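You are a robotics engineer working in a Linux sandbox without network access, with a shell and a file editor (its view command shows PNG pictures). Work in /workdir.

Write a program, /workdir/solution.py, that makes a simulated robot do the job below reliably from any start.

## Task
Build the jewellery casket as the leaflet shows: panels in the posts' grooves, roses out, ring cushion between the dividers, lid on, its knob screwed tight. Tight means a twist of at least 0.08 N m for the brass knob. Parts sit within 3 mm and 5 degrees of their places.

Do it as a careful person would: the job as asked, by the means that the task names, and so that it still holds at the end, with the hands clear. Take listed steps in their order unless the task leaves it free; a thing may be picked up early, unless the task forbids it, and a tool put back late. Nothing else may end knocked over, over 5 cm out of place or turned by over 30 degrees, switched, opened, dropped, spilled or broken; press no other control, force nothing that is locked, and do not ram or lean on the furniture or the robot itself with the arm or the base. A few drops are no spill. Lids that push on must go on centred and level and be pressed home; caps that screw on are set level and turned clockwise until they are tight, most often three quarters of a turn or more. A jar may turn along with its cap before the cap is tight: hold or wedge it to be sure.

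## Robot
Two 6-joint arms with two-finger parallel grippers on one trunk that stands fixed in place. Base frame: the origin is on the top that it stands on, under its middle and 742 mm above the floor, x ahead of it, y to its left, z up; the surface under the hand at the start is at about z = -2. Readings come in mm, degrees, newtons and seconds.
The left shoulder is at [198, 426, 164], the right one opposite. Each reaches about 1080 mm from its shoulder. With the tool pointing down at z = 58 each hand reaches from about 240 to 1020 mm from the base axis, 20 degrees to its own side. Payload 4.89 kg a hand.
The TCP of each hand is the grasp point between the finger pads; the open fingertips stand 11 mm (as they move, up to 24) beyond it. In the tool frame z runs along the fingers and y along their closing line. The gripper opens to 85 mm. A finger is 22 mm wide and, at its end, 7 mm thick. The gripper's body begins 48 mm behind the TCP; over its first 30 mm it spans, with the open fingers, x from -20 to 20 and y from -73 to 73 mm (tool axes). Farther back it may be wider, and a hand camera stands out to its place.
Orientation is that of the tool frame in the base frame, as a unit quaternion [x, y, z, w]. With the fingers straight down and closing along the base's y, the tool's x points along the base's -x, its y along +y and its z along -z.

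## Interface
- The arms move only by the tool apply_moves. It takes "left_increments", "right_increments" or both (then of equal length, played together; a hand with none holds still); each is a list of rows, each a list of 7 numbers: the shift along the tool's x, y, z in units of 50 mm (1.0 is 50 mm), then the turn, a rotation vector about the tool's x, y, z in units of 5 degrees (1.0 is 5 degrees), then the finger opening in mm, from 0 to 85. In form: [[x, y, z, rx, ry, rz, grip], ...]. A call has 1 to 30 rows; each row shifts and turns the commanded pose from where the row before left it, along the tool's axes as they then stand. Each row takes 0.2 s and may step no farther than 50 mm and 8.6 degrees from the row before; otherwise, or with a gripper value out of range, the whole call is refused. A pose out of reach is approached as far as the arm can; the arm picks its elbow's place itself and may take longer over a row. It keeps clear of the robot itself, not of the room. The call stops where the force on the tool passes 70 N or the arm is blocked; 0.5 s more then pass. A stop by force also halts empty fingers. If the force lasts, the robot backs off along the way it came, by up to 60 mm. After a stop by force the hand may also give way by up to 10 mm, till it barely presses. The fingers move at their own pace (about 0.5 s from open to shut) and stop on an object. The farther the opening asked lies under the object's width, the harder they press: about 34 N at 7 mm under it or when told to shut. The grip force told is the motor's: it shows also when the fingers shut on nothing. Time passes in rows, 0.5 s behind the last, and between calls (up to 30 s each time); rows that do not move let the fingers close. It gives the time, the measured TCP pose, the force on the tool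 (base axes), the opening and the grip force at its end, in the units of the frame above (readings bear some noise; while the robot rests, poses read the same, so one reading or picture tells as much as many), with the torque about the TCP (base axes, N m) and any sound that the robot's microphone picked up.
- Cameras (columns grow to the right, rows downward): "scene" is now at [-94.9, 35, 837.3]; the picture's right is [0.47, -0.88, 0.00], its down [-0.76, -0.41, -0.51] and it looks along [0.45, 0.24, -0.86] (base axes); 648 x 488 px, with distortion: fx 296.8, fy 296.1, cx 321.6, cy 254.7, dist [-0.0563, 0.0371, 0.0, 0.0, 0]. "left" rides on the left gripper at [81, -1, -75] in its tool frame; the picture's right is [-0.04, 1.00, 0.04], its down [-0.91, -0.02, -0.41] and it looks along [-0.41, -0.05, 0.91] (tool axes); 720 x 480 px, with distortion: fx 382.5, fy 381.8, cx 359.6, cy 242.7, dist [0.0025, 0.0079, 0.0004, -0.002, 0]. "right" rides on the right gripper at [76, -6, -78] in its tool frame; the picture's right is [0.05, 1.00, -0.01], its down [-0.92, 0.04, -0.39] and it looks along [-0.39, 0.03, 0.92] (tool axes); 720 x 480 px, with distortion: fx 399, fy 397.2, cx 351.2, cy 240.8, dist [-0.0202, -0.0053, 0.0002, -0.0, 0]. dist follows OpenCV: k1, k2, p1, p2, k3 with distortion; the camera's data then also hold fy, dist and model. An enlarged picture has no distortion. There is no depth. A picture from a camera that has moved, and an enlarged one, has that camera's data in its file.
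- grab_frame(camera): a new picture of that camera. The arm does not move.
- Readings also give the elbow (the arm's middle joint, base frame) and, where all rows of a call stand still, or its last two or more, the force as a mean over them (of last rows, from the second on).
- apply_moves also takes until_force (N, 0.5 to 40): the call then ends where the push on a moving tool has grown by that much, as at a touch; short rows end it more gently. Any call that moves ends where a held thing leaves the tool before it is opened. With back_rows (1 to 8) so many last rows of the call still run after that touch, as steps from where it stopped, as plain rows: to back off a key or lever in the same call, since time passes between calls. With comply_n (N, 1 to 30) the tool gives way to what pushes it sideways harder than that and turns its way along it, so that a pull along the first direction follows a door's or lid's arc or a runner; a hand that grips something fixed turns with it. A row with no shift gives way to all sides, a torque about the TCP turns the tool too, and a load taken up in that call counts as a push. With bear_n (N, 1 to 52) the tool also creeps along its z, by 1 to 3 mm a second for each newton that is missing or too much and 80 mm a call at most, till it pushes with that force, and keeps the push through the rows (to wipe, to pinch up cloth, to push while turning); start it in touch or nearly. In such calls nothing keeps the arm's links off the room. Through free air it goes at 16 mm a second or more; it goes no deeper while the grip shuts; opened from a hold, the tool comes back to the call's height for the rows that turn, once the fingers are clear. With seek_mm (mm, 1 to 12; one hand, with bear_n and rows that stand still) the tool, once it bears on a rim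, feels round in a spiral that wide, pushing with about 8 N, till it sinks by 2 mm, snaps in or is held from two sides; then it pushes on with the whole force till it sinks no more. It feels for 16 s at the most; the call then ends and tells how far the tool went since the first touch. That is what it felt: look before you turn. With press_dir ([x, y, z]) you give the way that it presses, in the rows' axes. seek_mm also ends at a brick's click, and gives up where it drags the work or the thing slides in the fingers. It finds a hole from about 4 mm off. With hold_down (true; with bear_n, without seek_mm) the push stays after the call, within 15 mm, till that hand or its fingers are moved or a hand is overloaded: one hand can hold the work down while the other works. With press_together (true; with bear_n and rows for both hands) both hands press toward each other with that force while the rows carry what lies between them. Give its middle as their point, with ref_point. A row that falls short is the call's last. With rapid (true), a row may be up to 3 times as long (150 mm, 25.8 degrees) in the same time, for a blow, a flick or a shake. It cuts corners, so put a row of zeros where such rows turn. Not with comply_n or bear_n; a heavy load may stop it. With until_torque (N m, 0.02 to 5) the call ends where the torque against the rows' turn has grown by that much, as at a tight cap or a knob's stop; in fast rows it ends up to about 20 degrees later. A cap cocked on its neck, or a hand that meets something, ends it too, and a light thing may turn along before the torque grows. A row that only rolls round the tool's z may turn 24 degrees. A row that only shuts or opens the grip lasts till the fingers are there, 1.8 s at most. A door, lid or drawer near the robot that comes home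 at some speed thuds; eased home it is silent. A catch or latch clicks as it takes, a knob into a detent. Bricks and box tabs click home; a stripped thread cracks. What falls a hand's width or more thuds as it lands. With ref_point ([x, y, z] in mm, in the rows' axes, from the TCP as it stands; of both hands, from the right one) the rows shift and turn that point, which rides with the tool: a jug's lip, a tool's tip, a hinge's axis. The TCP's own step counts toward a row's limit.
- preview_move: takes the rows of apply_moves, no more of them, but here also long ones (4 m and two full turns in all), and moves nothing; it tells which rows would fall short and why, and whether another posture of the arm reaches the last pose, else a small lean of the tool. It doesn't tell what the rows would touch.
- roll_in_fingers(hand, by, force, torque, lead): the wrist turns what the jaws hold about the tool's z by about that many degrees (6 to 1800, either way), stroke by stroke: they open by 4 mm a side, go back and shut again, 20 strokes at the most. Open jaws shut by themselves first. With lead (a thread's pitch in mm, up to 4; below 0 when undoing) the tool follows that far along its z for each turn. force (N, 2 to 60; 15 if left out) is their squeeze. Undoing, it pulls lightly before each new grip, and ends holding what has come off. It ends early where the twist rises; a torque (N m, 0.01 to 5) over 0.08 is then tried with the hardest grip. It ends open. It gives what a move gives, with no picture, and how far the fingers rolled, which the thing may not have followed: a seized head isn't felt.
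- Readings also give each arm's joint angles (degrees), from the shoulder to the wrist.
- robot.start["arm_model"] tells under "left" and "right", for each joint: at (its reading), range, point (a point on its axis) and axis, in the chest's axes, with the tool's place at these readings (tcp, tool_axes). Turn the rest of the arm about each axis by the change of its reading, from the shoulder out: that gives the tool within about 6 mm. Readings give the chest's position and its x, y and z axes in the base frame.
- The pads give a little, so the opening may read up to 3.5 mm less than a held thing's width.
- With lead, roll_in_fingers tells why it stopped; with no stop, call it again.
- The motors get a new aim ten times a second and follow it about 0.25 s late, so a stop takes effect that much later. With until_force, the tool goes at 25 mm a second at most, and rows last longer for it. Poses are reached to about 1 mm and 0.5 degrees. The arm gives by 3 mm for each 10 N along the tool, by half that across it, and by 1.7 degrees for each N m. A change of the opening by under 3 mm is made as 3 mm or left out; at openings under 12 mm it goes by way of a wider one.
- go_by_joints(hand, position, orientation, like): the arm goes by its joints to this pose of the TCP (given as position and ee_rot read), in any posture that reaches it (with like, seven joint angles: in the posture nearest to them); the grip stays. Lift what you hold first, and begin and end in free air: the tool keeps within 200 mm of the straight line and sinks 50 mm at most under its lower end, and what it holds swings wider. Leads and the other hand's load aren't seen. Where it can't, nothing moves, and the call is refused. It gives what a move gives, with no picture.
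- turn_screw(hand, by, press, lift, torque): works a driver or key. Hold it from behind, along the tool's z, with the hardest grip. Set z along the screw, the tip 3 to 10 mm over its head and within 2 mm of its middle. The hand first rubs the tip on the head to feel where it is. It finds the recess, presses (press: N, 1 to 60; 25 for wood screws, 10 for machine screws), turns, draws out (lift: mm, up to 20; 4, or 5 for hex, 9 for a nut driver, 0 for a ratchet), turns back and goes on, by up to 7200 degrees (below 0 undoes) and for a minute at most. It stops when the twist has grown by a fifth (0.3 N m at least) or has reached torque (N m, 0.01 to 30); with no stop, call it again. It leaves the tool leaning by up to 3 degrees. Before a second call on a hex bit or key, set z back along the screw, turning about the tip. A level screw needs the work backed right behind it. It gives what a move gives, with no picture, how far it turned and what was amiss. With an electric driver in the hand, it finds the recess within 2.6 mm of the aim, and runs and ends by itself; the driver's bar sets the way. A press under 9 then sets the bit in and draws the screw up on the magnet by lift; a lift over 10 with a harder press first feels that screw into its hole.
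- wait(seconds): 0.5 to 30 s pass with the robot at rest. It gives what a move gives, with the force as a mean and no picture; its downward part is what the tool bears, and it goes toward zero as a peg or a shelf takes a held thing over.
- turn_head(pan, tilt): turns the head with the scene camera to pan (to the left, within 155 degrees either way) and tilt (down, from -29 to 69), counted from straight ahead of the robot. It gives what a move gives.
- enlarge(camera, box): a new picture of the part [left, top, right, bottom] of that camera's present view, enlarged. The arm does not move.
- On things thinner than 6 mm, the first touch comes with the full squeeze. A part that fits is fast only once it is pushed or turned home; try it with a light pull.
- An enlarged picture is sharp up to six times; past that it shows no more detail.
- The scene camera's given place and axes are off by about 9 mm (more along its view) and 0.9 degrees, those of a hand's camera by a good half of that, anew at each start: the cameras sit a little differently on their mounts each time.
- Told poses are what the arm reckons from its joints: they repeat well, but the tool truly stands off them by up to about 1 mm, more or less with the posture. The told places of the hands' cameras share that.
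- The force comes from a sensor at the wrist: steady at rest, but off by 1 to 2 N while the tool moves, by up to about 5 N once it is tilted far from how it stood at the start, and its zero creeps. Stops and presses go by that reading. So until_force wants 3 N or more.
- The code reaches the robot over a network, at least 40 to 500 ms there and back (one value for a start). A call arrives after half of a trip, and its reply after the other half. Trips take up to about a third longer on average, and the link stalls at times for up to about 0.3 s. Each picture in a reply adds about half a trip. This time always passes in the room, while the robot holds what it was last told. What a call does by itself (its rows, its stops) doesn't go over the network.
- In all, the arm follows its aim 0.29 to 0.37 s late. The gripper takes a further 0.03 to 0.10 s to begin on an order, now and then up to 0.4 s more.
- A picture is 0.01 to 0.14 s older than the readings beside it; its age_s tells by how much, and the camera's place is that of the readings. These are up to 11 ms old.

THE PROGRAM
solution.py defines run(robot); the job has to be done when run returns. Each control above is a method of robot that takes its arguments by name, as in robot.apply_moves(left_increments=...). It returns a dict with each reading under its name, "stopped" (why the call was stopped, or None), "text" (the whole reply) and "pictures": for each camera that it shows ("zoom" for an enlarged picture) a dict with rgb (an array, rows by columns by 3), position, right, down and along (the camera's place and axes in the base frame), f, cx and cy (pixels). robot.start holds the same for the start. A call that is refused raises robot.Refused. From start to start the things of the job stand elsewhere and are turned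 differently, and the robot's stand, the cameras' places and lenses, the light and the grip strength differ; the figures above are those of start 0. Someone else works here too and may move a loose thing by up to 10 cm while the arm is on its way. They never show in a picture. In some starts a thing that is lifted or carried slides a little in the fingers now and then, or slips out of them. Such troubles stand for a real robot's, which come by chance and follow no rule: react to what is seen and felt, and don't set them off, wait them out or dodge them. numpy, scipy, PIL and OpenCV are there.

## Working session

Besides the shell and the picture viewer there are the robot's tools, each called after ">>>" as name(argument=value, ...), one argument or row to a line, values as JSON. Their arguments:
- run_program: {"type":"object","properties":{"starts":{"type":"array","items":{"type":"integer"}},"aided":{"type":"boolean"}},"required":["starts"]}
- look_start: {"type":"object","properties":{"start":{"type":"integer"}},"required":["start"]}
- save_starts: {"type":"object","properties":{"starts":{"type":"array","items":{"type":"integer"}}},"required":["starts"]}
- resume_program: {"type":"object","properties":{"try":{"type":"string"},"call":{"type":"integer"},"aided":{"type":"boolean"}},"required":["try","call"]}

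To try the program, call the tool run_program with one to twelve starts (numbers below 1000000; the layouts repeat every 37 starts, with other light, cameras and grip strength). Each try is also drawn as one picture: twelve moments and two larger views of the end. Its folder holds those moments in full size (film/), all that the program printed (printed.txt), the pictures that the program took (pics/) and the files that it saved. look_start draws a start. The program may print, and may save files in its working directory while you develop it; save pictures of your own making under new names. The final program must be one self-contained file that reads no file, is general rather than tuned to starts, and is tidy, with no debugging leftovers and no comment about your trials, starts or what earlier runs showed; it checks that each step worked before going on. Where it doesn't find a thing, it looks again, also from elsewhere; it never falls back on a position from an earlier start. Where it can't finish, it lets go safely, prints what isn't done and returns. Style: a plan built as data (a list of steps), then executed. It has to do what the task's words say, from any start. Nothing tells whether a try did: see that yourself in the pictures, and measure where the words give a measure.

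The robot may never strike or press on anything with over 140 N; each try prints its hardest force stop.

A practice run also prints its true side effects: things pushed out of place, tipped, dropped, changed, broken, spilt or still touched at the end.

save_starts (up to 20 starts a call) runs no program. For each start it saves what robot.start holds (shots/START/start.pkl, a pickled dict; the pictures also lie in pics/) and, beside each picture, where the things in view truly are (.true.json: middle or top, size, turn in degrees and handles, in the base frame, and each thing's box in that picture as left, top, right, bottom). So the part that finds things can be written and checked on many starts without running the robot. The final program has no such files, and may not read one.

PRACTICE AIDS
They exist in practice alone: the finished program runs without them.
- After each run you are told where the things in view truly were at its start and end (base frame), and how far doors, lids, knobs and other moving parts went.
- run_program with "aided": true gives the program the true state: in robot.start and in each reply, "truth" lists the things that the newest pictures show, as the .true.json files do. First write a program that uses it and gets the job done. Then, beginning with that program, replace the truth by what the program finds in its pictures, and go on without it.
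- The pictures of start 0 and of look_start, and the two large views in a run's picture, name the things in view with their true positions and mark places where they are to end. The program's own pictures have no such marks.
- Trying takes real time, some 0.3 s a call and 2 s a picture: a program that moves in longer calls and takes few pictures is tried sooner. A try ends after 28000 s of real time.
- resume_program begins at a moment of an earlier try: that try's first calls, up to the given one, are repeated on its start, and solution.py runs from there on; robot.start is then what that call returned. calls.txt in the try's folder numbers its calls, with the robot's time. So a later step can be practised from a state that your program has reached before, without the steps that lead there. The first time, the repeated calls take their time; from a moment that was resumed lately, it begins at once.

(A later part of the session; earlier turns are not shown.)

```bash
cd /workdir && cat src/60_bench.py
```

```text
# ---------------------------------------------------------------------------- planning

@dataclass
class Handling:
    """How a kind of part is held. Of each list, the first choice is the best."""
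    width: float       # what the fingers span
    yaws: tuple        # headings of the tool's x on the part
    depths: tuple      # how far the fingertips reach below the part's top
    slides: tuple      # shifts of the fingers along the tool's x
    pitches: tuple     # leans of the tool about its closing line
    spares: tuple      # how much wider than the part the fingers open
    tops: tuple = ((0, 0, 0),)    # the turns that bring other faces of the part to the top


@dataclass
class Joint:
    """How a kind of part goes into its seat."""
    guides: tuple      # the kinds of part that set its place along its x and along its y
    play: tuple        # how far off it may be along these and still go in
    entry: float       # how far it sinks from the seat's mouth
    above: float       # the height over the seat from which it comes down
    touch: float       # the force that tells that it has missed the mouth
    lead: float = 0    # how much lower one end is held, so that it goes in first


def both_ways(*values):
    return (0,) + tuple(sign * value for value in values for sign in (1, -1))


ALL_ROUND = tuple(range(0, 360, 30))
HANDLING = {
    "post": Handling(17.8, (0, 90, 180, 270), (24,), both_ways(4, 8), both_ways(8, 15, 30, 45), (16, 9)),
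    "long panel": Handling(3.9, (0, 180), (28, 20, 14, 9), both_ways(15, 30, 45), both_ways(15, 30), (14, 9)),
    "short panel": Handling(3.9, (0, 180), (28, 20, 14, 9), both_ways(13, 26), both_ways(15, 30), (14, 9)),
    "divider": Handling(3.9, (0, 180), (18, 14, 10), both_ways(13, 26), both_ways(15, 30), (14, 9)),
    "cushion": Handling(36.6, (90, 270), (10,), (0,), both_ways(8, 15, 30), (14, 9)),
    "lid": Handling(STUD, ALL_ROUND, (-0.8,), (0,), (0,), (12,)),
    "knob": Handling(23.8, ALL_ROUND, (15,), (0,), both_ways(15, 30), (16, 9)),
}
FACES, FLANKS = ((90, 0, 0), (-90, 0, 0)), ((0, 90, 0), (0, -90, 0))
OFF_CENTRE = both_ways(12, 24, 36)[1:]
RESCUE = {    # further ways to hold a part that has fallen
    "post": Handling(17.8, (0, 90, 180, 270), (24, 16, 34, 44), both_ways(4, 8, 12),
                     both_ways(*range(30, 106, 15)), (14, 7)),
    "long panel": Handling(49.5, (0, 180), (8, 5, 4, 3), both_ways(15, 30, 45, 60), both_ways(15, 30), (12, 7), FACES),
    "short panel": Handling(49.5, (0, 180), (8, 5, 4, 3), OFF_CENTRE, both_ways(15, 30), (12, 7), FACES),
    "divider": Handling(33.7, (0, 180), (8, 5, 4, 3), OFF_CENTRE, both_ways(15, 30), (12, 7), FACES),
    "cushion": Handling(29.5, (90, 270), (18, 12), (22, -22, 34, -34), both_ways(15, 30), (14, 9), FLANKS),
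}
JOINTS = {
    "post": Joint(("plinth", "plinth"), (0.5, 0.5), TENON_LENGTH, 35, 3.5),
    "long panel": Joint(("post", "post"), (0.9, 0.5), 49.6, 72, 2.0, 5.0),
    "short panel": Joint(("post", "post"), (0.8, 0.5), 49.6, 72, 2.5, 5.0),
    "divider": Joint(("long panel", "plinth"), (1.2, 0.35), 6.3, 64, 2.5, 3.0),
    "cushion": Joint(("divider", "long panel"), (1.2, 1.5), 27.4, 58, 3.0),
    "lid": Joint(("short panel", "long panel"), (0.8, 0.8), LID_PLUG, 30, 2.5),
    "knob": Joint(("lid", "lid"), (0.5, 0.5), STUD_LENGTH, 30, 3.0),
}
EASY, DETOUR = 9.5, 4.0    # a cost that is not worth bettering, and the cost of one more move
HOVER = 4.0    # how high a part that is laid down may still be when a fingertip meets the board
PAD = 11.0    # from the fingertips to the middle of what the pads hold
HAND_POINTS = np.vstack([box.skin(14) for box in HAND_BOXES])


@cache
def hand_points(opening):
    return np.vstack([HAND_POINTS] + [box.skin(6) for box in finger_boxes(opening)])


@dataclass
class Grasp:
    pose: np.ndarray    # of the tool, in the part's frame
    width: float
    opening: float
    pitch: float
    cost: float


def knob_grasps(knob):
    """The ways to hold a fallen knob across its head; the farther in on the pads, the better."""
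    width, head = knob.size[0], shift(z=(KNOB_PROFILE[3][1] + KNOB_PROFILE[4][1]) / 2 * knob.shape.scale)
    ground, finger = carry(knob.pose, knob.shape.edges[:, :3])[:, 2].min(), finger_boxes(width)[0].corners()
    for yaw, pitch in itertools.product(ALL_ROUND, range(-165, 181, 15)):
        way = head @ turn(Z, yaw) @ turn(X, 180) @ turn(Y, pitch)
        _, slope, rise = (knob.pose @ way)[2, :3]
        if abs(slope) > 0.3 or rise > -0.42:
            continue
        for bite, slide, spare in itertools.product((9, 7, 5.5, 4.5), both_ways(3, 6), (14, 7)):
            pose = way @ shift(slide, 0, bite - tip_reach(width))
            if carry(knob.pose @ pose, finger)[:, 2].min() > ground:
                cost = abs(pitch) / 60 + 1.2 * max(9 - bite, abs(slide) - 2) + (14 - spare) / 8
                yield Grasp(pose, width, width + spare, pitch, cost)


def grasps_of(part):
    if part.kind == "knob" and part.fallen:
        yield from knob_grasps(part)
        return
    for how in [HANDLING[part.kind]] + ([RESCUE[part.kind]] if part.fallen else []):
        width = how.width * part.shape.scale
        tops = [shift(z=part.size[2] / 2) @ way @ shift(z=abs(way[:3, 2] @ part.size) / 2)
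                for way in map(turn, how.tops)]
        for top, yaw, depth, slide, pitch in itertools.product(tops, how.yaws, how.depths, how.slides, how.pitches):
            pad = top @ turn(Z, yaw) @ shift(slide, 0, PAD - depth * part.shape.scale) @ turn(X, 180)
            pose = pad @ turn(Y, pitch) @ shift(z=PAD - tip_reach(width))
            cost = abs(pitch) / (20 if part.fallen else 10) + abs(slide) / 15 + 5 * abs(1 - depth / how.depths[0])
            for spare in how.spares:
                yield Grasp(pose, width, width + spare, pitch, cost + (how.spares[0] - spare) / 8)


@dataclass(eq=False)
class Seat:
    """A place in the casket: the poses that are right for it, in the plinth's frame, and its part."""
    kind: str
    poses: list
    part: Part = None


class Mouth:
    """Where an opening may lie, sideways of where it was seen, as the pecks at it have shown."""
    GRID = np.stack(np.meshgrid(*[np.linspace(-3, 3, 61)] * 2), -1)

    def __init__(self, play):
        self.play = play
        self.belief = (1 + length(self.GRID) ** 2 / 0.6) ** -2.5

    def admits(self, offset):
        return ramp(self.play - np.abs(self.GRID - offset), -0.15, 0.15).prod(-1)

    def learn(self, offset, entered):
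        chance = 0.01 + 0.9 * self.admits(offset)
        self.belief *= chance if entered else 1 - chance
        self.belief /= self.belief.sum()

    def best(self):
        odds = cv2.filter2D(self.belief, -1, self.admits(0), borderType=cv2.BORDER_CONSTANT)
        return self.GRID[np.unravel_index(odds.argmax(), odds.shape)]


@dataclass
class Move:
    """Takes a part to the goal pose: its seat, or with no seat a free spot where it stands upright."""
    part: Part
    grasp: Grasp
    goal: np.ndarray
    seat: Seat
    cost: float

    def __lt__(self, other):
        return self.cost < other.cost


class Bench:
    """What is known of the work board and the things on it."""

    def __init__(self, board, scale):
        self.board, self.scale, self.front = board, scale, heading(-board[:3, 1])
        self.shapes = {kind: shape_of(kind, scale) for kind in SIZE}
        self.plinth = self.part("plinth", board)
        self.seats = [Seat(kind, poses) for kind in HANDLING for poses in seats_of(kind, self.scale)]
        self.loose, self.lost = [], []    # the parts yet to be put in; those that went missing
        self.fittings = [Box(board @ shift(x * self.scale, y * self.scale), np.array([w / 2, d / 2, h]) * self.scale)
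                         for x, y, w, d, h in FITTINGS]
        self.middle = board @ shift(*np.multiply(BOARD_MIDDLE, self.scale))
        self.half = np.multiply(BOARD, self.scale / 2)
        leaflet = self.middle @ shift(0, self.half[1] + 14, -BOARD_THICKNESS) @ turn(X, -25)
        self.surroundings = [Box.between((-900, -900, -100), (900, 900, -BOARD_THICKNESS)).moved(board),
                             Box.between((*-self.half, -100), (*self.half, 0)).moved(self.middle),
                             Box.between((-340, 0, 0), (340, 150, 305)).moved(leaflet)]

    def part(self, kind, pose=None):
        return Part(kind, self.shapes[kind], pose)

    def placed(self, *kinds):
        return [seat.part for seat in self.seats if seat.part and seat.kind in (kinds or HANDLING)]

    def free_seats(self, kind):
        return [seat for seat in self.seats if seat.kind == kind and not seat.part]

    def parts(self, but=None):
        return [part for part in [self.plinth] + self.placed() + self.loose if part is not but]

    def boxes(self, but=None):
        return self.fittings + [box for part in self.parts(but) for box in part.boxes()]

    def place_in(self, seat, pose):
        """Of the poses that are right for the seat, the one that is nearest to this pose."""
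        return min(self.plinth.pose @ seat.poses, key=lambda right: apart(right, pose)[1])

    def seat_under(self, part):
        """The free seat that the part has entered, or None."""
        for seat in self.free_seats(part.kind):
            right = self.place_in(seat, part.pose)
            offset = part.middle - part.at(right).middle
            if length(offset[:2]) < 5 and -4 < offset[2] < JOINTS[part.kind].entry and apart(right, part.pose)[1] < 20:
                return seat
        return None

    def book(self, part):
        """Books the part as in place if it is; the knob need only stand on its stud."""
        if seat := self.seat_under(part):
            right = self.place_in(seat, part.pose)
            offset, angle = part.middle - part.at(right).middle, apart(right, part.pose)[1]
            log("INSPECT", part.kind, six_of(inverse(right) @ part.pose))  #DEV
            if part.tilt < 6 if part.kind == "knob" else length(offset) < 2.7 and angle < 4.5:
                seat.part = part
                self.loose.remove(part)
        return part not in self.loose

    def missing(self, kind):
        return len(self.free_seats(kind)) - sum(part.kind == kind for part in self.loose)

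    def track(self, views, starts, windows):
        """Follows the casket if it has been pushed: from these starts, its edges are fitted as one."""
        casket = Shape(self.scale)
        for part in [self.plinth] + self.placed():
            casket.add(part.shape, inverse(self.plinth.pose) @ part.pose)
        others = [box for part in self.loose for box in part.boxes()]
        fit = max(fit_edges(Part("plinth", casket, start), views, others, LEVEL, windows) for start in starts)
        log("track %.2f" % fit.score, six_of(inverse(self.plinth.pose) @ fit.pose))  #DEV
        if fit.score > 0.35:
            self.move_casket(fit.pose)

    def update(self, views):
        """Brings all up to date by views of the whole board."""
        pushed = find_plinth(Chart(self.plinth.pose, (460, 400), 2.0), views, self.scale)
        self.track(views, [self.plinth.pose] + ([] if pushed is None else [pushed]), (4.0, 2.0, 1.0, 0.5))
        for part in list(self.loose):
            fit = fit_edges(part, nearest(views, part.middle), self.boxes(part), ANY_WAY, (2.5, 1.2, 0.6))
            log("recheck", part.kind, "%.2f" % fit.score, six_of(inverse(part.pose) @ fit.pose))  #DEV
            if fit.score > 0.55:
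                part.pose = fit.pose
            else:
                self.forget(part)
        self.search(views)
        if not any(map(self.missing, HANDLING)):
            self.check_seats(views)

    def check_seats(self, views):
        """Frees the seats that are seen to have lost their parts."""
        for seat in self.seats:
            if seat.part in (self.placed("lid", "knob") or self.placed()):
                near, others = nearest(views, seat.part.middle), self.boxes(seat.part)
                if sum(view.shows(seat.part.top[None], others)[0] for view in near) >= 3:
                    fit = fit_edges(seat.part, near, others, ANY_WAY, (2.5, 1.2, 0.6))
                    log("reseat", seat.kind, "%.2f" % fit.score)  #DEV
                    if fit.score < 0.52:
                        self.lost.append(seat.part)
                        seat.part = None

    def forget(self, part):
        self.loose.remove(part)
        self.lost.append(part)

    def search(self, views):
        """Finds the missing parts: first those that stand on the board, then the others."""
        if self.missing("lid"):
            chart = Chart(raised(self.middle, LID_REST), (800, 440), 2.0)
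            if (pose := find_lid(chart, views, self.scale, self.plinth.boxes())) is not None:
                fit = fit_edges(self.part("lid", pose), views, (), ANY_WAY, (4.0, 2.0, 1.0, 0.5))
                log("lid", P(fit.pose), fit.score)  #DEV
                if fit.score > 0.55:
                    self.loose.append(self.part("lid", fit.pose))
        chart = Chart(self.middle @ shift(y=-25), 2 * self.half + (140, 80))
        for kind in ("cushion", "post", "long panel", "short panel", "divider", "knob"):
            if count := self.missing(kind):
                known = [box for part in self.parts() for box in part.boxes()]
                self.loose += find_standing(chart, views, self.part(kind), count, known)
        if any(map(self.missing, HANDLING)):
            self.find_fallen(chart, views)
        for part in self.loose:
            if part.kind in BOARDS + ("cushion",):
                part.pose = self.right_way_round(part, views)
            if part.kind == "knob" and part.fallen:
                part.pose = frame(part.pose[:3, 3], part.pose[:3, 2], Z)

    def find_fallen(self, chart, views):
        sketches = [Sketch(view) for view in views]
        region = Box.between((0, 0, -BOARD_THICKNESS), (*chart.cells, 100)).moved(chart.pose)
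        edges = edges_in_space(sketches, region, self.boxes() + self.surroundings[2:])
        guesses = []
        for kind in filter(self.missing, HANDLING):
            candidates = fallen_guesses(self.part(kind), chart, sketches, edges)
            guesses += itertools.islice((each for each in candidates if self.credible(each, views)), 36)
        while guesses:
            others = self.boxes()
            fits = [fit_any_turn(guess, nearest(views, guess.middle), others, ANY_WAY, (3.0, 1.5, 0.7))
                    for guess in guesses]
            ranked = sorted(zip(fits, guesses), key=lambda pair: -pair[0].score - pair[1].size[0] / 600)
            guesses = [guess.at(fit.pose) for fit, guess in ranked
                       if fit.score > 0.5 and self.credible(guess.at(fit.pose), views)]
            log("fallen", [(g.kind, round(float(f.score), 2), g.at(f.pose).middle.round().astype(int).tolist(), round(g.at(f.pose).tilt)) for f, g in ranked if self.credible(g.at(f.pose), views)][:1])  #DEV
            self.loose += guesses[:1]
            guesses = [guess for guess in guesses[1:] if self.missing(guess.kind) and self.credible(guess, views)]

    def credible(self, part, views):
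        """Whether there is room for the part where it is thought to lie, and the board does not show there."""
        body = part.body.moved(part.pose)
        core = Box(body.pose, np.maximum(body.half - 3.5, 0.1)).skin(6)
        room = np.min([box.distance(core) for box in self.boxes()], 0)
        if room.min() < -0.5 or np.median(room) < 1.2 or core[:, 2].min() < self.board[2, 3] - BOARD_THICKNESS:
            return False
        colour, least = (brassy, 0.6) if part.kind == "knob" else (unlike_board, 0.8)
        return colour_at(core, nearest(views, part.middle), colour).mean() > least

    def right_way_round(self, part, views):
        """Of the poses with the same outline: one with the roses where they are seen, and
        upright or else least turned from how the part last stood."""
        middle = shift(z=part.size[2] / 2)
        poses = part.pose @ middle @ FLIPS @ inverse(middle)
        if part.kind in PANELS:
            poses = poses[int(rose_side(part, views, self.boxes(part)) < 0)::2]
        lost = [other for other in self.lost if other.kind == part.kind and other.tilt < 45 < part.tilt < 135]
        if not lost:
            return max(poses, key=lambda pose: pose[2, 2])
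        last = min(lost, key=lambda other: length((other.middle - part.middle)[:2]))
        return min(poses, key=lambda pose: apart(last.pose, pose)[1])

    def guide(self, kind, point):
        """The nearest part of this kind in the casket, and the pose that is right for it."""
        if kind == "plinth":
            return self.plinth, self.plinth.pose
        seats = [seat for seat in self.seats if seat.kind == kind]
        seat = min(seats, key=lambda seat: length(seat.part.middle - point))
        return seat.part, self.place_in(seat, seat.part.pose)

    def contacts(self, move):
        """The corners of the part's foot at the seat's mouth, each with an axis and its guide there."""
        joint = JOINTS[move.part.kind]
        corners = np.c_[SQUARE * move.part.size[:2] / 2, np.full(4, joint.entry * self.scale)]
        return [(corner, axis, *self.guide(kind, carry(move.goal, corner)))
                for axis, kind in zip((X, Y), joint.guides) for corner in corners]

    def fitting_pose(self, move):
        """The pose in the seat that lies midway between the guides as they stand."""
        goal, rows, offsets = self.place_in(move.seat, move.goal), [], []
        for corner, axis, guide, right in self.contacts(move):
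            offsets.append((carry(inverse(goal) @ guide.pose @ inverse(right) @ goal, corner) - corner) @ axis)
            rows.append([*axis[:2], np.radians(np.cross(corner, axis)[2])])
        x, y, yaw = np.linalg.lstsq(rows, offsets, rcond=None)[0]
        log("fitting", x, y, yaw, np.array(offsets))  #DEV
        return goal @ shift(x, y) @ turn(Z, yaw)

    def move_casket(self, pose):
        change = pose @ inverse(self.plinth.pose)
        for part in [self.plinth] + self.placed():
            part.pose = trued(change @ part.pose)

    def overhang(self, point):
        """How far a point lies beyond the board's rim, where unknown things may stand."""
        return max(0, (np.abs(carry(inverse(self.middle), point)[:2]) - self.half).max())

    def awkwardness(self, arm, tool, opening, obstacles):
        """The cost of bringing the hand down to this pose; infinite if it cannot be done."""
        if tool[2, 2] > -0.2 or abs(tool[2, 1]) > 0.78 or not all(arm.reaches(raised(tool, up)) for up in (0, 90)):
            return np.inf
        points = [carry(backed(tool, up), hand_points(round(opening))) for up in (-1, 15)]
        room = clearance(np.vstack(points), obstacles, 6.0)
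        if room < 0:
            return np.inf
        camera = carry(tool, (108, 0, -62))
        cramped = max(0, 270 - length((camera - arm.shoulder)[:2]))
        return ((6 - room) ** 2 / 6 + cramped / 40 + (self.overhang(camera) + self.overhang(carry(tool, -150 * Z))) / 25
                + abs(arm.roll(tool)) / 300 + angle_between(tool[:3, 2], -Z) ** 2 / 1500)

    def picks(self, arm, part, others=()):
        """The better grasps by which the part can be taken from where it is, the best first."""
        obstacles = self.boxes(part) + self.surroundings + list(others)
        grasps, least = [], np.inf
        for grasp in sorted(grasps_of(part), key=lambda grasp: grasp.cost):
            if grasp.cost > least + (6 if part.fallen else 2.5):
                break
            tool = part.pose @ grasp.pose
            grasp.cost += 8 * abs(tool[2, 1]) + self.awkwardness(arm, tool, grasp.opening, obstacles)
            if grasp.cost < np.inf and (grasp.cost >= least or arm.can_reach(tool)):
                least = min(least, grasp.cost)
                grasps.append(grasp)
        return sorted(grasps, key=lambda grasp: grasp.cost)

    def moves_to_seat(self, arm, part, grasps):
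        obstacles = self.boxes(part) + self.surroundings
        short = {"cushion": 14, "lid": 2}.get(part.kind, 0)
        steepest = {"post": 30, "knob": 0}.get(part.kind, 15)
        for grasp in [grasp for grasp in grasps if abs(grasp.pitch) <= steepest][:24]:
            for seat in self.free_seats(part.kind):
                for goal in self.plinth.pose @ seat.poses:
                    tool = raised(goal @ grasp.pose, short)
                    swing = abs(arm.roll(tool) - arm.roll(part.pose @ grasp.pose))
                    outward = length(carry(inverse(self.plinth.pose) @ tool, 80 * X)[:2])
                    cost = self.awkwardness(arm, tool, grasp.width + 10, obstacles)
                    yield Move(part, grasp, goal, seat, grasp.cost + cost + swing / 400 + outward / 100)

    def free_spots(self, arm, part):
        """The roomiest places on the board within easy reach, some way apart."""
        grid = np.array(list(itertools.product(*[np.arange(25 - half, half - 25, 10) for half in self.half], [0])))
        places = carry(self.middle, grid)
        room = np.min([box.distance(places + 5 * Z) for box in self.boxes(part)], 0)
        rim = (self.half - np.abs(grid[:, :2])).min(1)
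        effort = arm.strain(places) / 25 + length(places - part.middle) / 80
        merit = np.minimum(room, 50) + np.minimum(rim, 70) / 2 - effort
        spots = []
        for index in np.argsort(-merit):
            if room[index] > 20 and all(length(places[index] - spot) > 28 for spot in spots):
                spots.append(places[index])
        return spots[:20]

    def moves_aside(self, arm, part, grasps, rest=np.eye(4)):
        """For each pose in which the part can rest like this on a free spot, the best move there."""
        things, skin = self.boxes(part), part.at(np.eye(4)).hull().skin(8)
        ways = {}
        for grasp in grasps:
            tool = rest @ grasp.pose
            if abs(tool[2, 1]) < 0.1 and carry(tool, hand_points(round(grasp.opening)))[:, 2].min() > 1.5:
                ways.setdefault(tuple(tool[:3, :3].round(1).flat), grasp)
        for spot, yaw in itertools.product(self.free_spots(arm, part) if ways else (), ALL_ROUND):
            goal = shift(*spot) @ turn(Z, heading(self.board[:3, 0]) + yaw) @ rest
            if clearance(carry(goal, skin), things) < 12 or any(map(self.overhang, part.at(goal).hull().corners())):
                continue
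            moves = []
            for grasp in list(ways.values())[:5]:
                cost = self.awkwardness(arm, goal @ grasp.pose, grasp.opening, things + self.surroundings)
                moves.append(Move(part, grasp, goal, None, grasp.cost + cost))
            yield min(moves)

    def plan(self, arm, parts):
        """The best move of one of these parts: to a seat, or else to where it can be gripped anew."""
        picks = [(part, grasps) for part in parts if (grasps := self.picks(arm, part))]
        for planner in (self.moves_to_seat, self.moves_aside):
            if move := best_of(arm, [move for part, grasps in picks for move in planner(arm, part, grasps)]):
                return move
        raise Trouble("there is no room to grip the " + parts[0].kind)

    def way_up(self, arm, part, detours=2):
        """The first of the moves that stand a post or the knob up with ease, or None.

        It may first be laid on its side elsewhere, and before that be taken upside down to where this can be done."""
        grasps = self.picks(arm, part)
        direct = best_of(arm, self.moves_aside(arm, part, grasps))
        limit = direct.cost - DETOUR if direct else np.inf
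        side = shift(-part.size[2] / 2, 0, part.size[0] / 2 + HOVER) @ turn(Y, 90)
        upside_down = shift(z=part.size[2] + HOVER) @ turn(X, 180)
        choices = [side @ turn(Z, roll) for roll in HANDLING[part.kind].yaws], [upside_down]
        for further, rests in enumerate(choices[:detours] if limit > EASY else ()):
            tried = []
            for move in sorted(move for rest in rests for move in self.moves_aside(arm, part, grasps, rest)):
                laid = part.at(raised(move.goal, -HOVER))
                if len(tried) == 10 or move.cost >= limit:
                    break
                if all(length(laid.top - top) > 15 for top in tried) and best_of(arm, [move]):
                    tried.append(laid.top)
                    if (onward := self.way_up(arm, laid, further)) and onward.cost < limit:
                        return move
        return direct


def best_of(arm, moves):
    """The cheapest of the moves that the arm can make, or None."""
    for move in sorted(moves)[:40]:
        ends = (pose @ move.grasp.pose for pose in (move.part.pose, move.goal))
        if move.cost < np.inf and all(map(arm.can_reach, ends)):
            return move
    return None
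```

```bash
cd /workdir && cat src/20_kit.py; cat tools/build.py
```

```text
# ---------------------------------------------------------------------------- the kit
# The parts' proportions; the kit's true size is measured as one scale factor.
# Each part's frame lies in the middle of its foot, z up as it stands in the casket.

SIZE = {
    "plinth": (199.0, 143.0, 24.6),
    "post": (17.8, 17.8, 62.6),
    "long panel": (148.0, 3.87, 49.5),
    "short panel": (92.6, 3.87, 49.5),
    "divider": (96.9, 3.87, 33.7),
    "cushion": (36.6, 95.0, 29.5),
    "lid": (190.7, 135.0, 13.9),
    "knob": (23.8, 23.8, 25.7),
}
PANELS = ("long panel", "short panel")
BOARDS = PANELS + ("divider",)
TENON, TENON_LENGTH = 10.0, 13.0
GROOVE, GROOVE_DEPTH = 4.9, 4.4
DECK, DECK_SIZE = 18.3, (192.6, 137.0)
SOCKET, SOCKET_AT = 11.0, (79.47, 51.63)
PAD_EDGES, PAD_HALF_WIDTH = (19.66, 24.07, 69.76), 48.3
LID_PLUG, INLAY, STUD, STUD_LENGTH = 5.9, (169.44, 59.98), 4.8, 7.9
LID_REST = 9.9
KNOB_PROFILE = ((15.8, 0), (10.0, 5.0), (11.0, 10.0), (23.8, 11.8), (23.8, 22.5), (17.8, 25.7))    # diameter, height

# The work board, in the frame in which the plinth lies on it: +y runs toward the leaflet.
BOARD, BOARD_MIDDLE, BOARD_THICKNESS = (675.0, 308.0), (0.0, -39.7), 9.0
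HOLDERS = [(x, -144.0) for x in (-77.4, -25.8, 25.8, 77.4)]
SLOTS = [(x, -154.2 + 45.75 * n) for x in (-260.2, -196.9) for n in range(6)]
FITTINGS = (    # x, y, width, depth, height
    [(x, y, 27.5, 27.5, 13.5) for x, y in HOLDERS]
    + [(x, y + side, 11.5, 9.0, 10.0) for x, y in SLOTS for side in (-6.8, 6.8)]
    + [(x, 29.0, 8.0, 79.0, LID_REST) for x in (175.0, 274.0)])

ANY, DARKER, PALER = range(3)    # how the picture changes outward across an edge


class Shape:
    """A part as solid boxes and as points along its edges."""

    def __init__(self, scale):
        self.scale = scale
        self.boxes = []
        self.edges = np.zeros((0, 17))

    def box(self, a, b):
        self.boxes.append(Box.between(np.multiply(a, self.scale), np.multiply(b, self.scale)))

    def add(self, shape, pose):
        edges = shape.edges.copy()
        edges[:, :15] = (edges[:, :15].reshape(-1, 3) @ pose[:3, :3].T).reshape(-1, 15)
        edges[:, :3] += pose[:3, 3]
        self.edges = np.vstack([self.edges, edges])
        self.boxes += [box.moved(pose) for box in shape.boxes]

    def edge(self, a, b, face, other, radius, step, change=ANY, outward=None):
        """An edge from a to b between two faces with these normals, rounded by radius."""
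        a, b = np.asarray(a, float), np.asarray(b, float)
        span = length(b - a)
        trim = min(radius + 0.8, span / 2) / span
        at = np.linspace(trim, 1 - trim, int(np.ceil(span * (1 - 2 * trim) / step)) + 1)
        outward = other if outward is None else outward
        rest = np.r_[unit(b - a), face, other, outward, radius * self.scale, change]
        rows = [np.r_[(a + (b - a) * t) * self.scale, rest] for t in at]
        self.edges = np.vstack([self.edges, rows])

    def rim(self, corners, z, face, radius, step, change=ANY, flat=False):
        """The edges round a level polygon; what lies left of its run is inside."""
        for a, b in zip(corners, np.roll(corners, -1, 0)):
            side = unit([b[1] - a[1], a[0] - b[0], 0])
            self.edge([*a, z], [*b, z], face, face if flat else side, radius, step, change, side)

    def prism(self, corners, low, high, radius, step):
        corners = np.asarray(corners, float)
        self.rim(corners, high, Z, radius, step)
        self.rim(corners, low, -Z, radius, step)
        runs = np.roll(corners, -1, 0) - corners
        sides = unit(np.c_[runs[:, 1], -runs[:, 0], np.zeros(len(runs))])
        for corner, before, after in zip(corners, np.roll(sides, 1, 0), sides):
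            if np.cross(before, after)[2] > 0:
                self.edge([*corner, low], [*corner, high], before, after, radius, 2 * step)

    def block(self, width, depth, low, high, radius, step):
        self.box((-width / 2, -depth / 2, low), (width / 2, depth / 2, high))
        self.prism(SQUARE * (width / 2, depth / 2), low, high, radius, step)

    def ring(self, diameter, z, upper, lower):
        """A circular edge between two faces whose normals rise by these angles."""
        for degrees in range(0, 360, 10):
            out, along = turn(Z, degrees)[:3, :2].T
            faces = [out * np.cos(rise) + Z * np.sin(rise) for rise in np.radians([upper, lower])]
            point = out * diameter / 2 + Z * z
            self.edge(point - along / 2, point + along / 2, *faces, 0, 1)


def post_shape(shape):
    """The grooves open toward +x and +y."""
    half, top = SIZE["post"][0] / 2, SIZE["post"][2]
    lip, floor = GROOVE / 2, half - GROOVE_DEPTH
    shape.prism([(-half, -half), (half, -half), (half, -lip), (floor, -lip), (floor, lip),
                 (half, lip), (half, half), (lip, half), (lip, floor), (-lip, floor),
                 (-lip, half), (-half, half)], TENON_LENGTH, top, 0.4, 1.5)
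    for a, b in (((-half, -half), (floor, floor)), ((-half, -half), (half, -lip)),
                 ((-half, -half), (-lip, half)), ((lip, lip), (half, half))):
        shape.box((*a, TENON_LENGTH), (*b, top))
    shape.block(TENON, TENON, 0, TENON_LENGTH + 1, 0.8, 1.5)


def plinth_shape(shape):
    width, depth, top = SIZE["plinth"]
    deck = np.divide(DECK_SIZE, 2)
    shape.box((-width / 2, -depth / 2, 0), (width / 2, depth / 2, 5))
    shape.box((*-deck, 0), (*deck, DECK))
    for corner in SQUARE:
        shape.rim(corner * SOCKET_AT + SQUARE[::-1] * SOCKET / 2, DECK, Z, 0.4, 2, DARKER)
    inner, near, far = PAD_EDGES
    for a, b in ((-far, -near), (-inner, inner), (near, far)):
        shape.box((a, -PAD_HALF_WIDTH, DECK), (b, PAD_HALF_WIDTH, top))
        shape.rim(SQUARE * ((b - a) / 2, PAD_HALF_WIDTH) + ((a + b) / 2, 0), top, Z, 1.0, 4, PALER)


def lid_shape(shape):
    width, depth, top = SIZE["lid"]
    shape.block(width, depth, LID_PLUG, top, 2.0, 8)
    plug = np.subtract(SOCKET_AT, 3)
    shape.box((*-plug, 0), (*plug, LID_PLUG))
    shape.box((-STUD / 2, -STUD / 2, top), (STUD / 2, STUD / 2, top + STUD_LENGTH))
    shape.rim(SQUARE * INLAY / 2, top, Z, 0, 2, DARKER, flat=True)


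def knob_shape(shape):
    profile = np.divide(KNOB_PROFILE, (2, 1))
    rises = [-90] + [heading((up, -out)) for out, up in np.diff(profile, axis=0)] + [90]
    for (radius, z), lower, upper in zip(profile, rises, rises[1:]):
        if upper > lower:
            shape.ring(2 * radius, z, upper, lower)
    for (a, low), (b, high), rise in zip(profile, profile[1:], rises[1:]):
        for x, y in np.multiply(((0.46, 0.19), (0.35, 0.35), (0.19, 0.46)), a + b):
            shape.box((-x, -y, low), (x, y, high))
        for degrees in range(0, 360, 20):
            faces = [(turn(Z, degrees + aside) @ turn(Y, -rise))[:3, 0] for aside in (-10, 10)]
            shape.edge(*carry(turn(Z, degrees), [(a, 0, low), (b, 0, high)]), *faces, 1.0, 1.0)


def shape_of(kind, scale):
    shape = Shape(scale)
    special = {"post": post_shape, "plinth": plinth_shape, "lid": lid_shape, "knob": knob_shape}
    if kind in special:
        special[kind](shape)
    else:
        width, depth, top = SIZE[kind]
        shape.block(width, depth, 0, top, 4.0 if kind == "cushion" else 0.4, 3)
    return shape


def seats_of(kind, scale):
    """The places of a kind of part on the plinth, each as the list of poses that are right for it.

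    A panel's roses face its +y."""
    x, y = np.multiply(SOCKET_AT, scale)
    deck, walls = DECK * scale, (DECK + SIZE["post"][2] - TENON_LENGTH) * scale
    if kind == "post":
        return [[shift(i * x, j * y, deck - TENON_LENGTH * scale) @ turn(Z, 180 + 90 * n)]
                for n, (i, j) in enumerate(SQUARE)]
    if kind == "long panel":
        return [[turn(Z, yaw) @ shift(0, y, deck)] for yaw in (0, 180)]
    if kind == "short panel":
        return [[turn(Z, yaw) @ shift(0, x, deck)] for yaw in (90, 270)]
    slot = (PAD_EDGES[0] + PAD_EDGES[1]) / 2 * scale
    spots = {"divider": [shift(-slot, 0, deck) @ turn(Z, 90), shift(slot, 0, deck) @ turn(Z, 90)],
             "cushion": [shift(z=SIZE["plinth"][2] * scale)],
             "lid": [shift(z=walls - LID_PLUG * scale)],
             "knob": [shift(z=walls + (SIZE["lid"][2] - LID_PLUG) * scale)]}[kind]
    return [[spot @ turn(Z, yaw) for yaw in range(0, 360, 30 if kind == "knob" else 180)]
            for spot in spots]


@dataclass(eq=False)
class Part:
    kind: str
    shape: Shape
    pose: np.ndarray

    @property
    def size(self):
        return np.multiply(SIZE[self.kind], self.shape.scale)

    @property
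    def middle(self):
        return carry(self.pose, Z * self.size[2] / 2)

    @property
    def top(self):
        return carry(self.pose, Z * self.size[2])

    @property
    def tilt(self):
        return angle_between(self.pose[:3, 2], Z)

    @property
    def fallen(self):
        """Whether it has to be stood up before it can be put in; the lid may be taken as it leans."""
        return self.tilt > 8 and self.kind != "lid"

    @property
    def body(self):
        """The part without tenon or plug, in its own frame."""
        low = {"post": TENON_LENGTH, "lid": LID_PLUG, "knob": KNOB_PROFILE[3][1]}.get(self.kind, 0) * self.shape.scale
        return Box.between((*-self.size[:2] / 2, low), self.size * (0.5, 0.5, 1))

    def at(self, pose):
        return Part(self.kind, self.shape, pose)

    def boxes(self):
        return [box.moved(self.pose) for box in self.shape.boxes]

    def hull(self):
        return Box(self.pose @ shift(z=self.size[2] / 2), self.size / 2)


# ---------------------------------------------------------------------------- the gripper

def tip_reach(opening):
    """How far the fingertips stand beyond the TCP: the fingers swing on 57 mm links."""
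    return np.sqrt(57.0 ** 2 - (opening / 2 - 5.5) ** 2) - 33.0


def finger_boxes(opening):
    tip, gap = tip_reach(opening), opening / 2
    pieces = ((11, 0, 7, 0, 38), (8, 7, 13.5, 6, 45), (15, 0, 20, 36, 60), (19, 3, 38, 47, 75))
    return [Box.between((-half, side * (gap + inner), tip - start), (half, side * (gap + outer), tip - end))
            for half, inner, outer, start, end in pieces for side in (-1, 1)]


HAND_BOXES = [Box.between((-20, -73, -78), (20, 73, -48)),      # links
              Box.between((-45, -55, -290), (45, 55, -75)),     # body and wrist
              Box.between((45, -35, -115), (108, 35, -62))]     # camera
"""build.py [final] [stop=N] [resume=RUN:STEP] [extra=file]"""
import sys,glob,re,pickle,base64,zlib
opt=dict(a.split('=') if '=' in a else (a,1) for a in sys.argv[1:])
src='\n\n'.join(open(f).read() for f in sorted(glob.glob('/workdir/src/[0-9]*.py')))
if 'final' in opt: src=''.join(l for l in src.splitlines(True) if not l.rstrip().endswith('#DEV'))
else:
    src+='\n\n'+open('/workdir/dev/hooks.py').read()
    if 'stop' in opt: src+='_STOP = %s\n'%opt['stop']
    if 'resume' in opt:
        run,step=opt['resume'].split(':');f=open(f'/workdir/runs/{run}/state.pkl','rb')
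        while (st:=pickle.load(f))['number']!=int(step): pass
        src+='_RESUME = %r\n'%base64.b64encode(zlib.compress(pickle.dumps(st)));print('resume at call',st['n'])
    if 'extra' in opt: src+=open(opt['extra']).read()
compile(src,'solution.py','exec');open('/workdir/solution.py','w').write(src);print(len(src.splitlines()),'lines')
```

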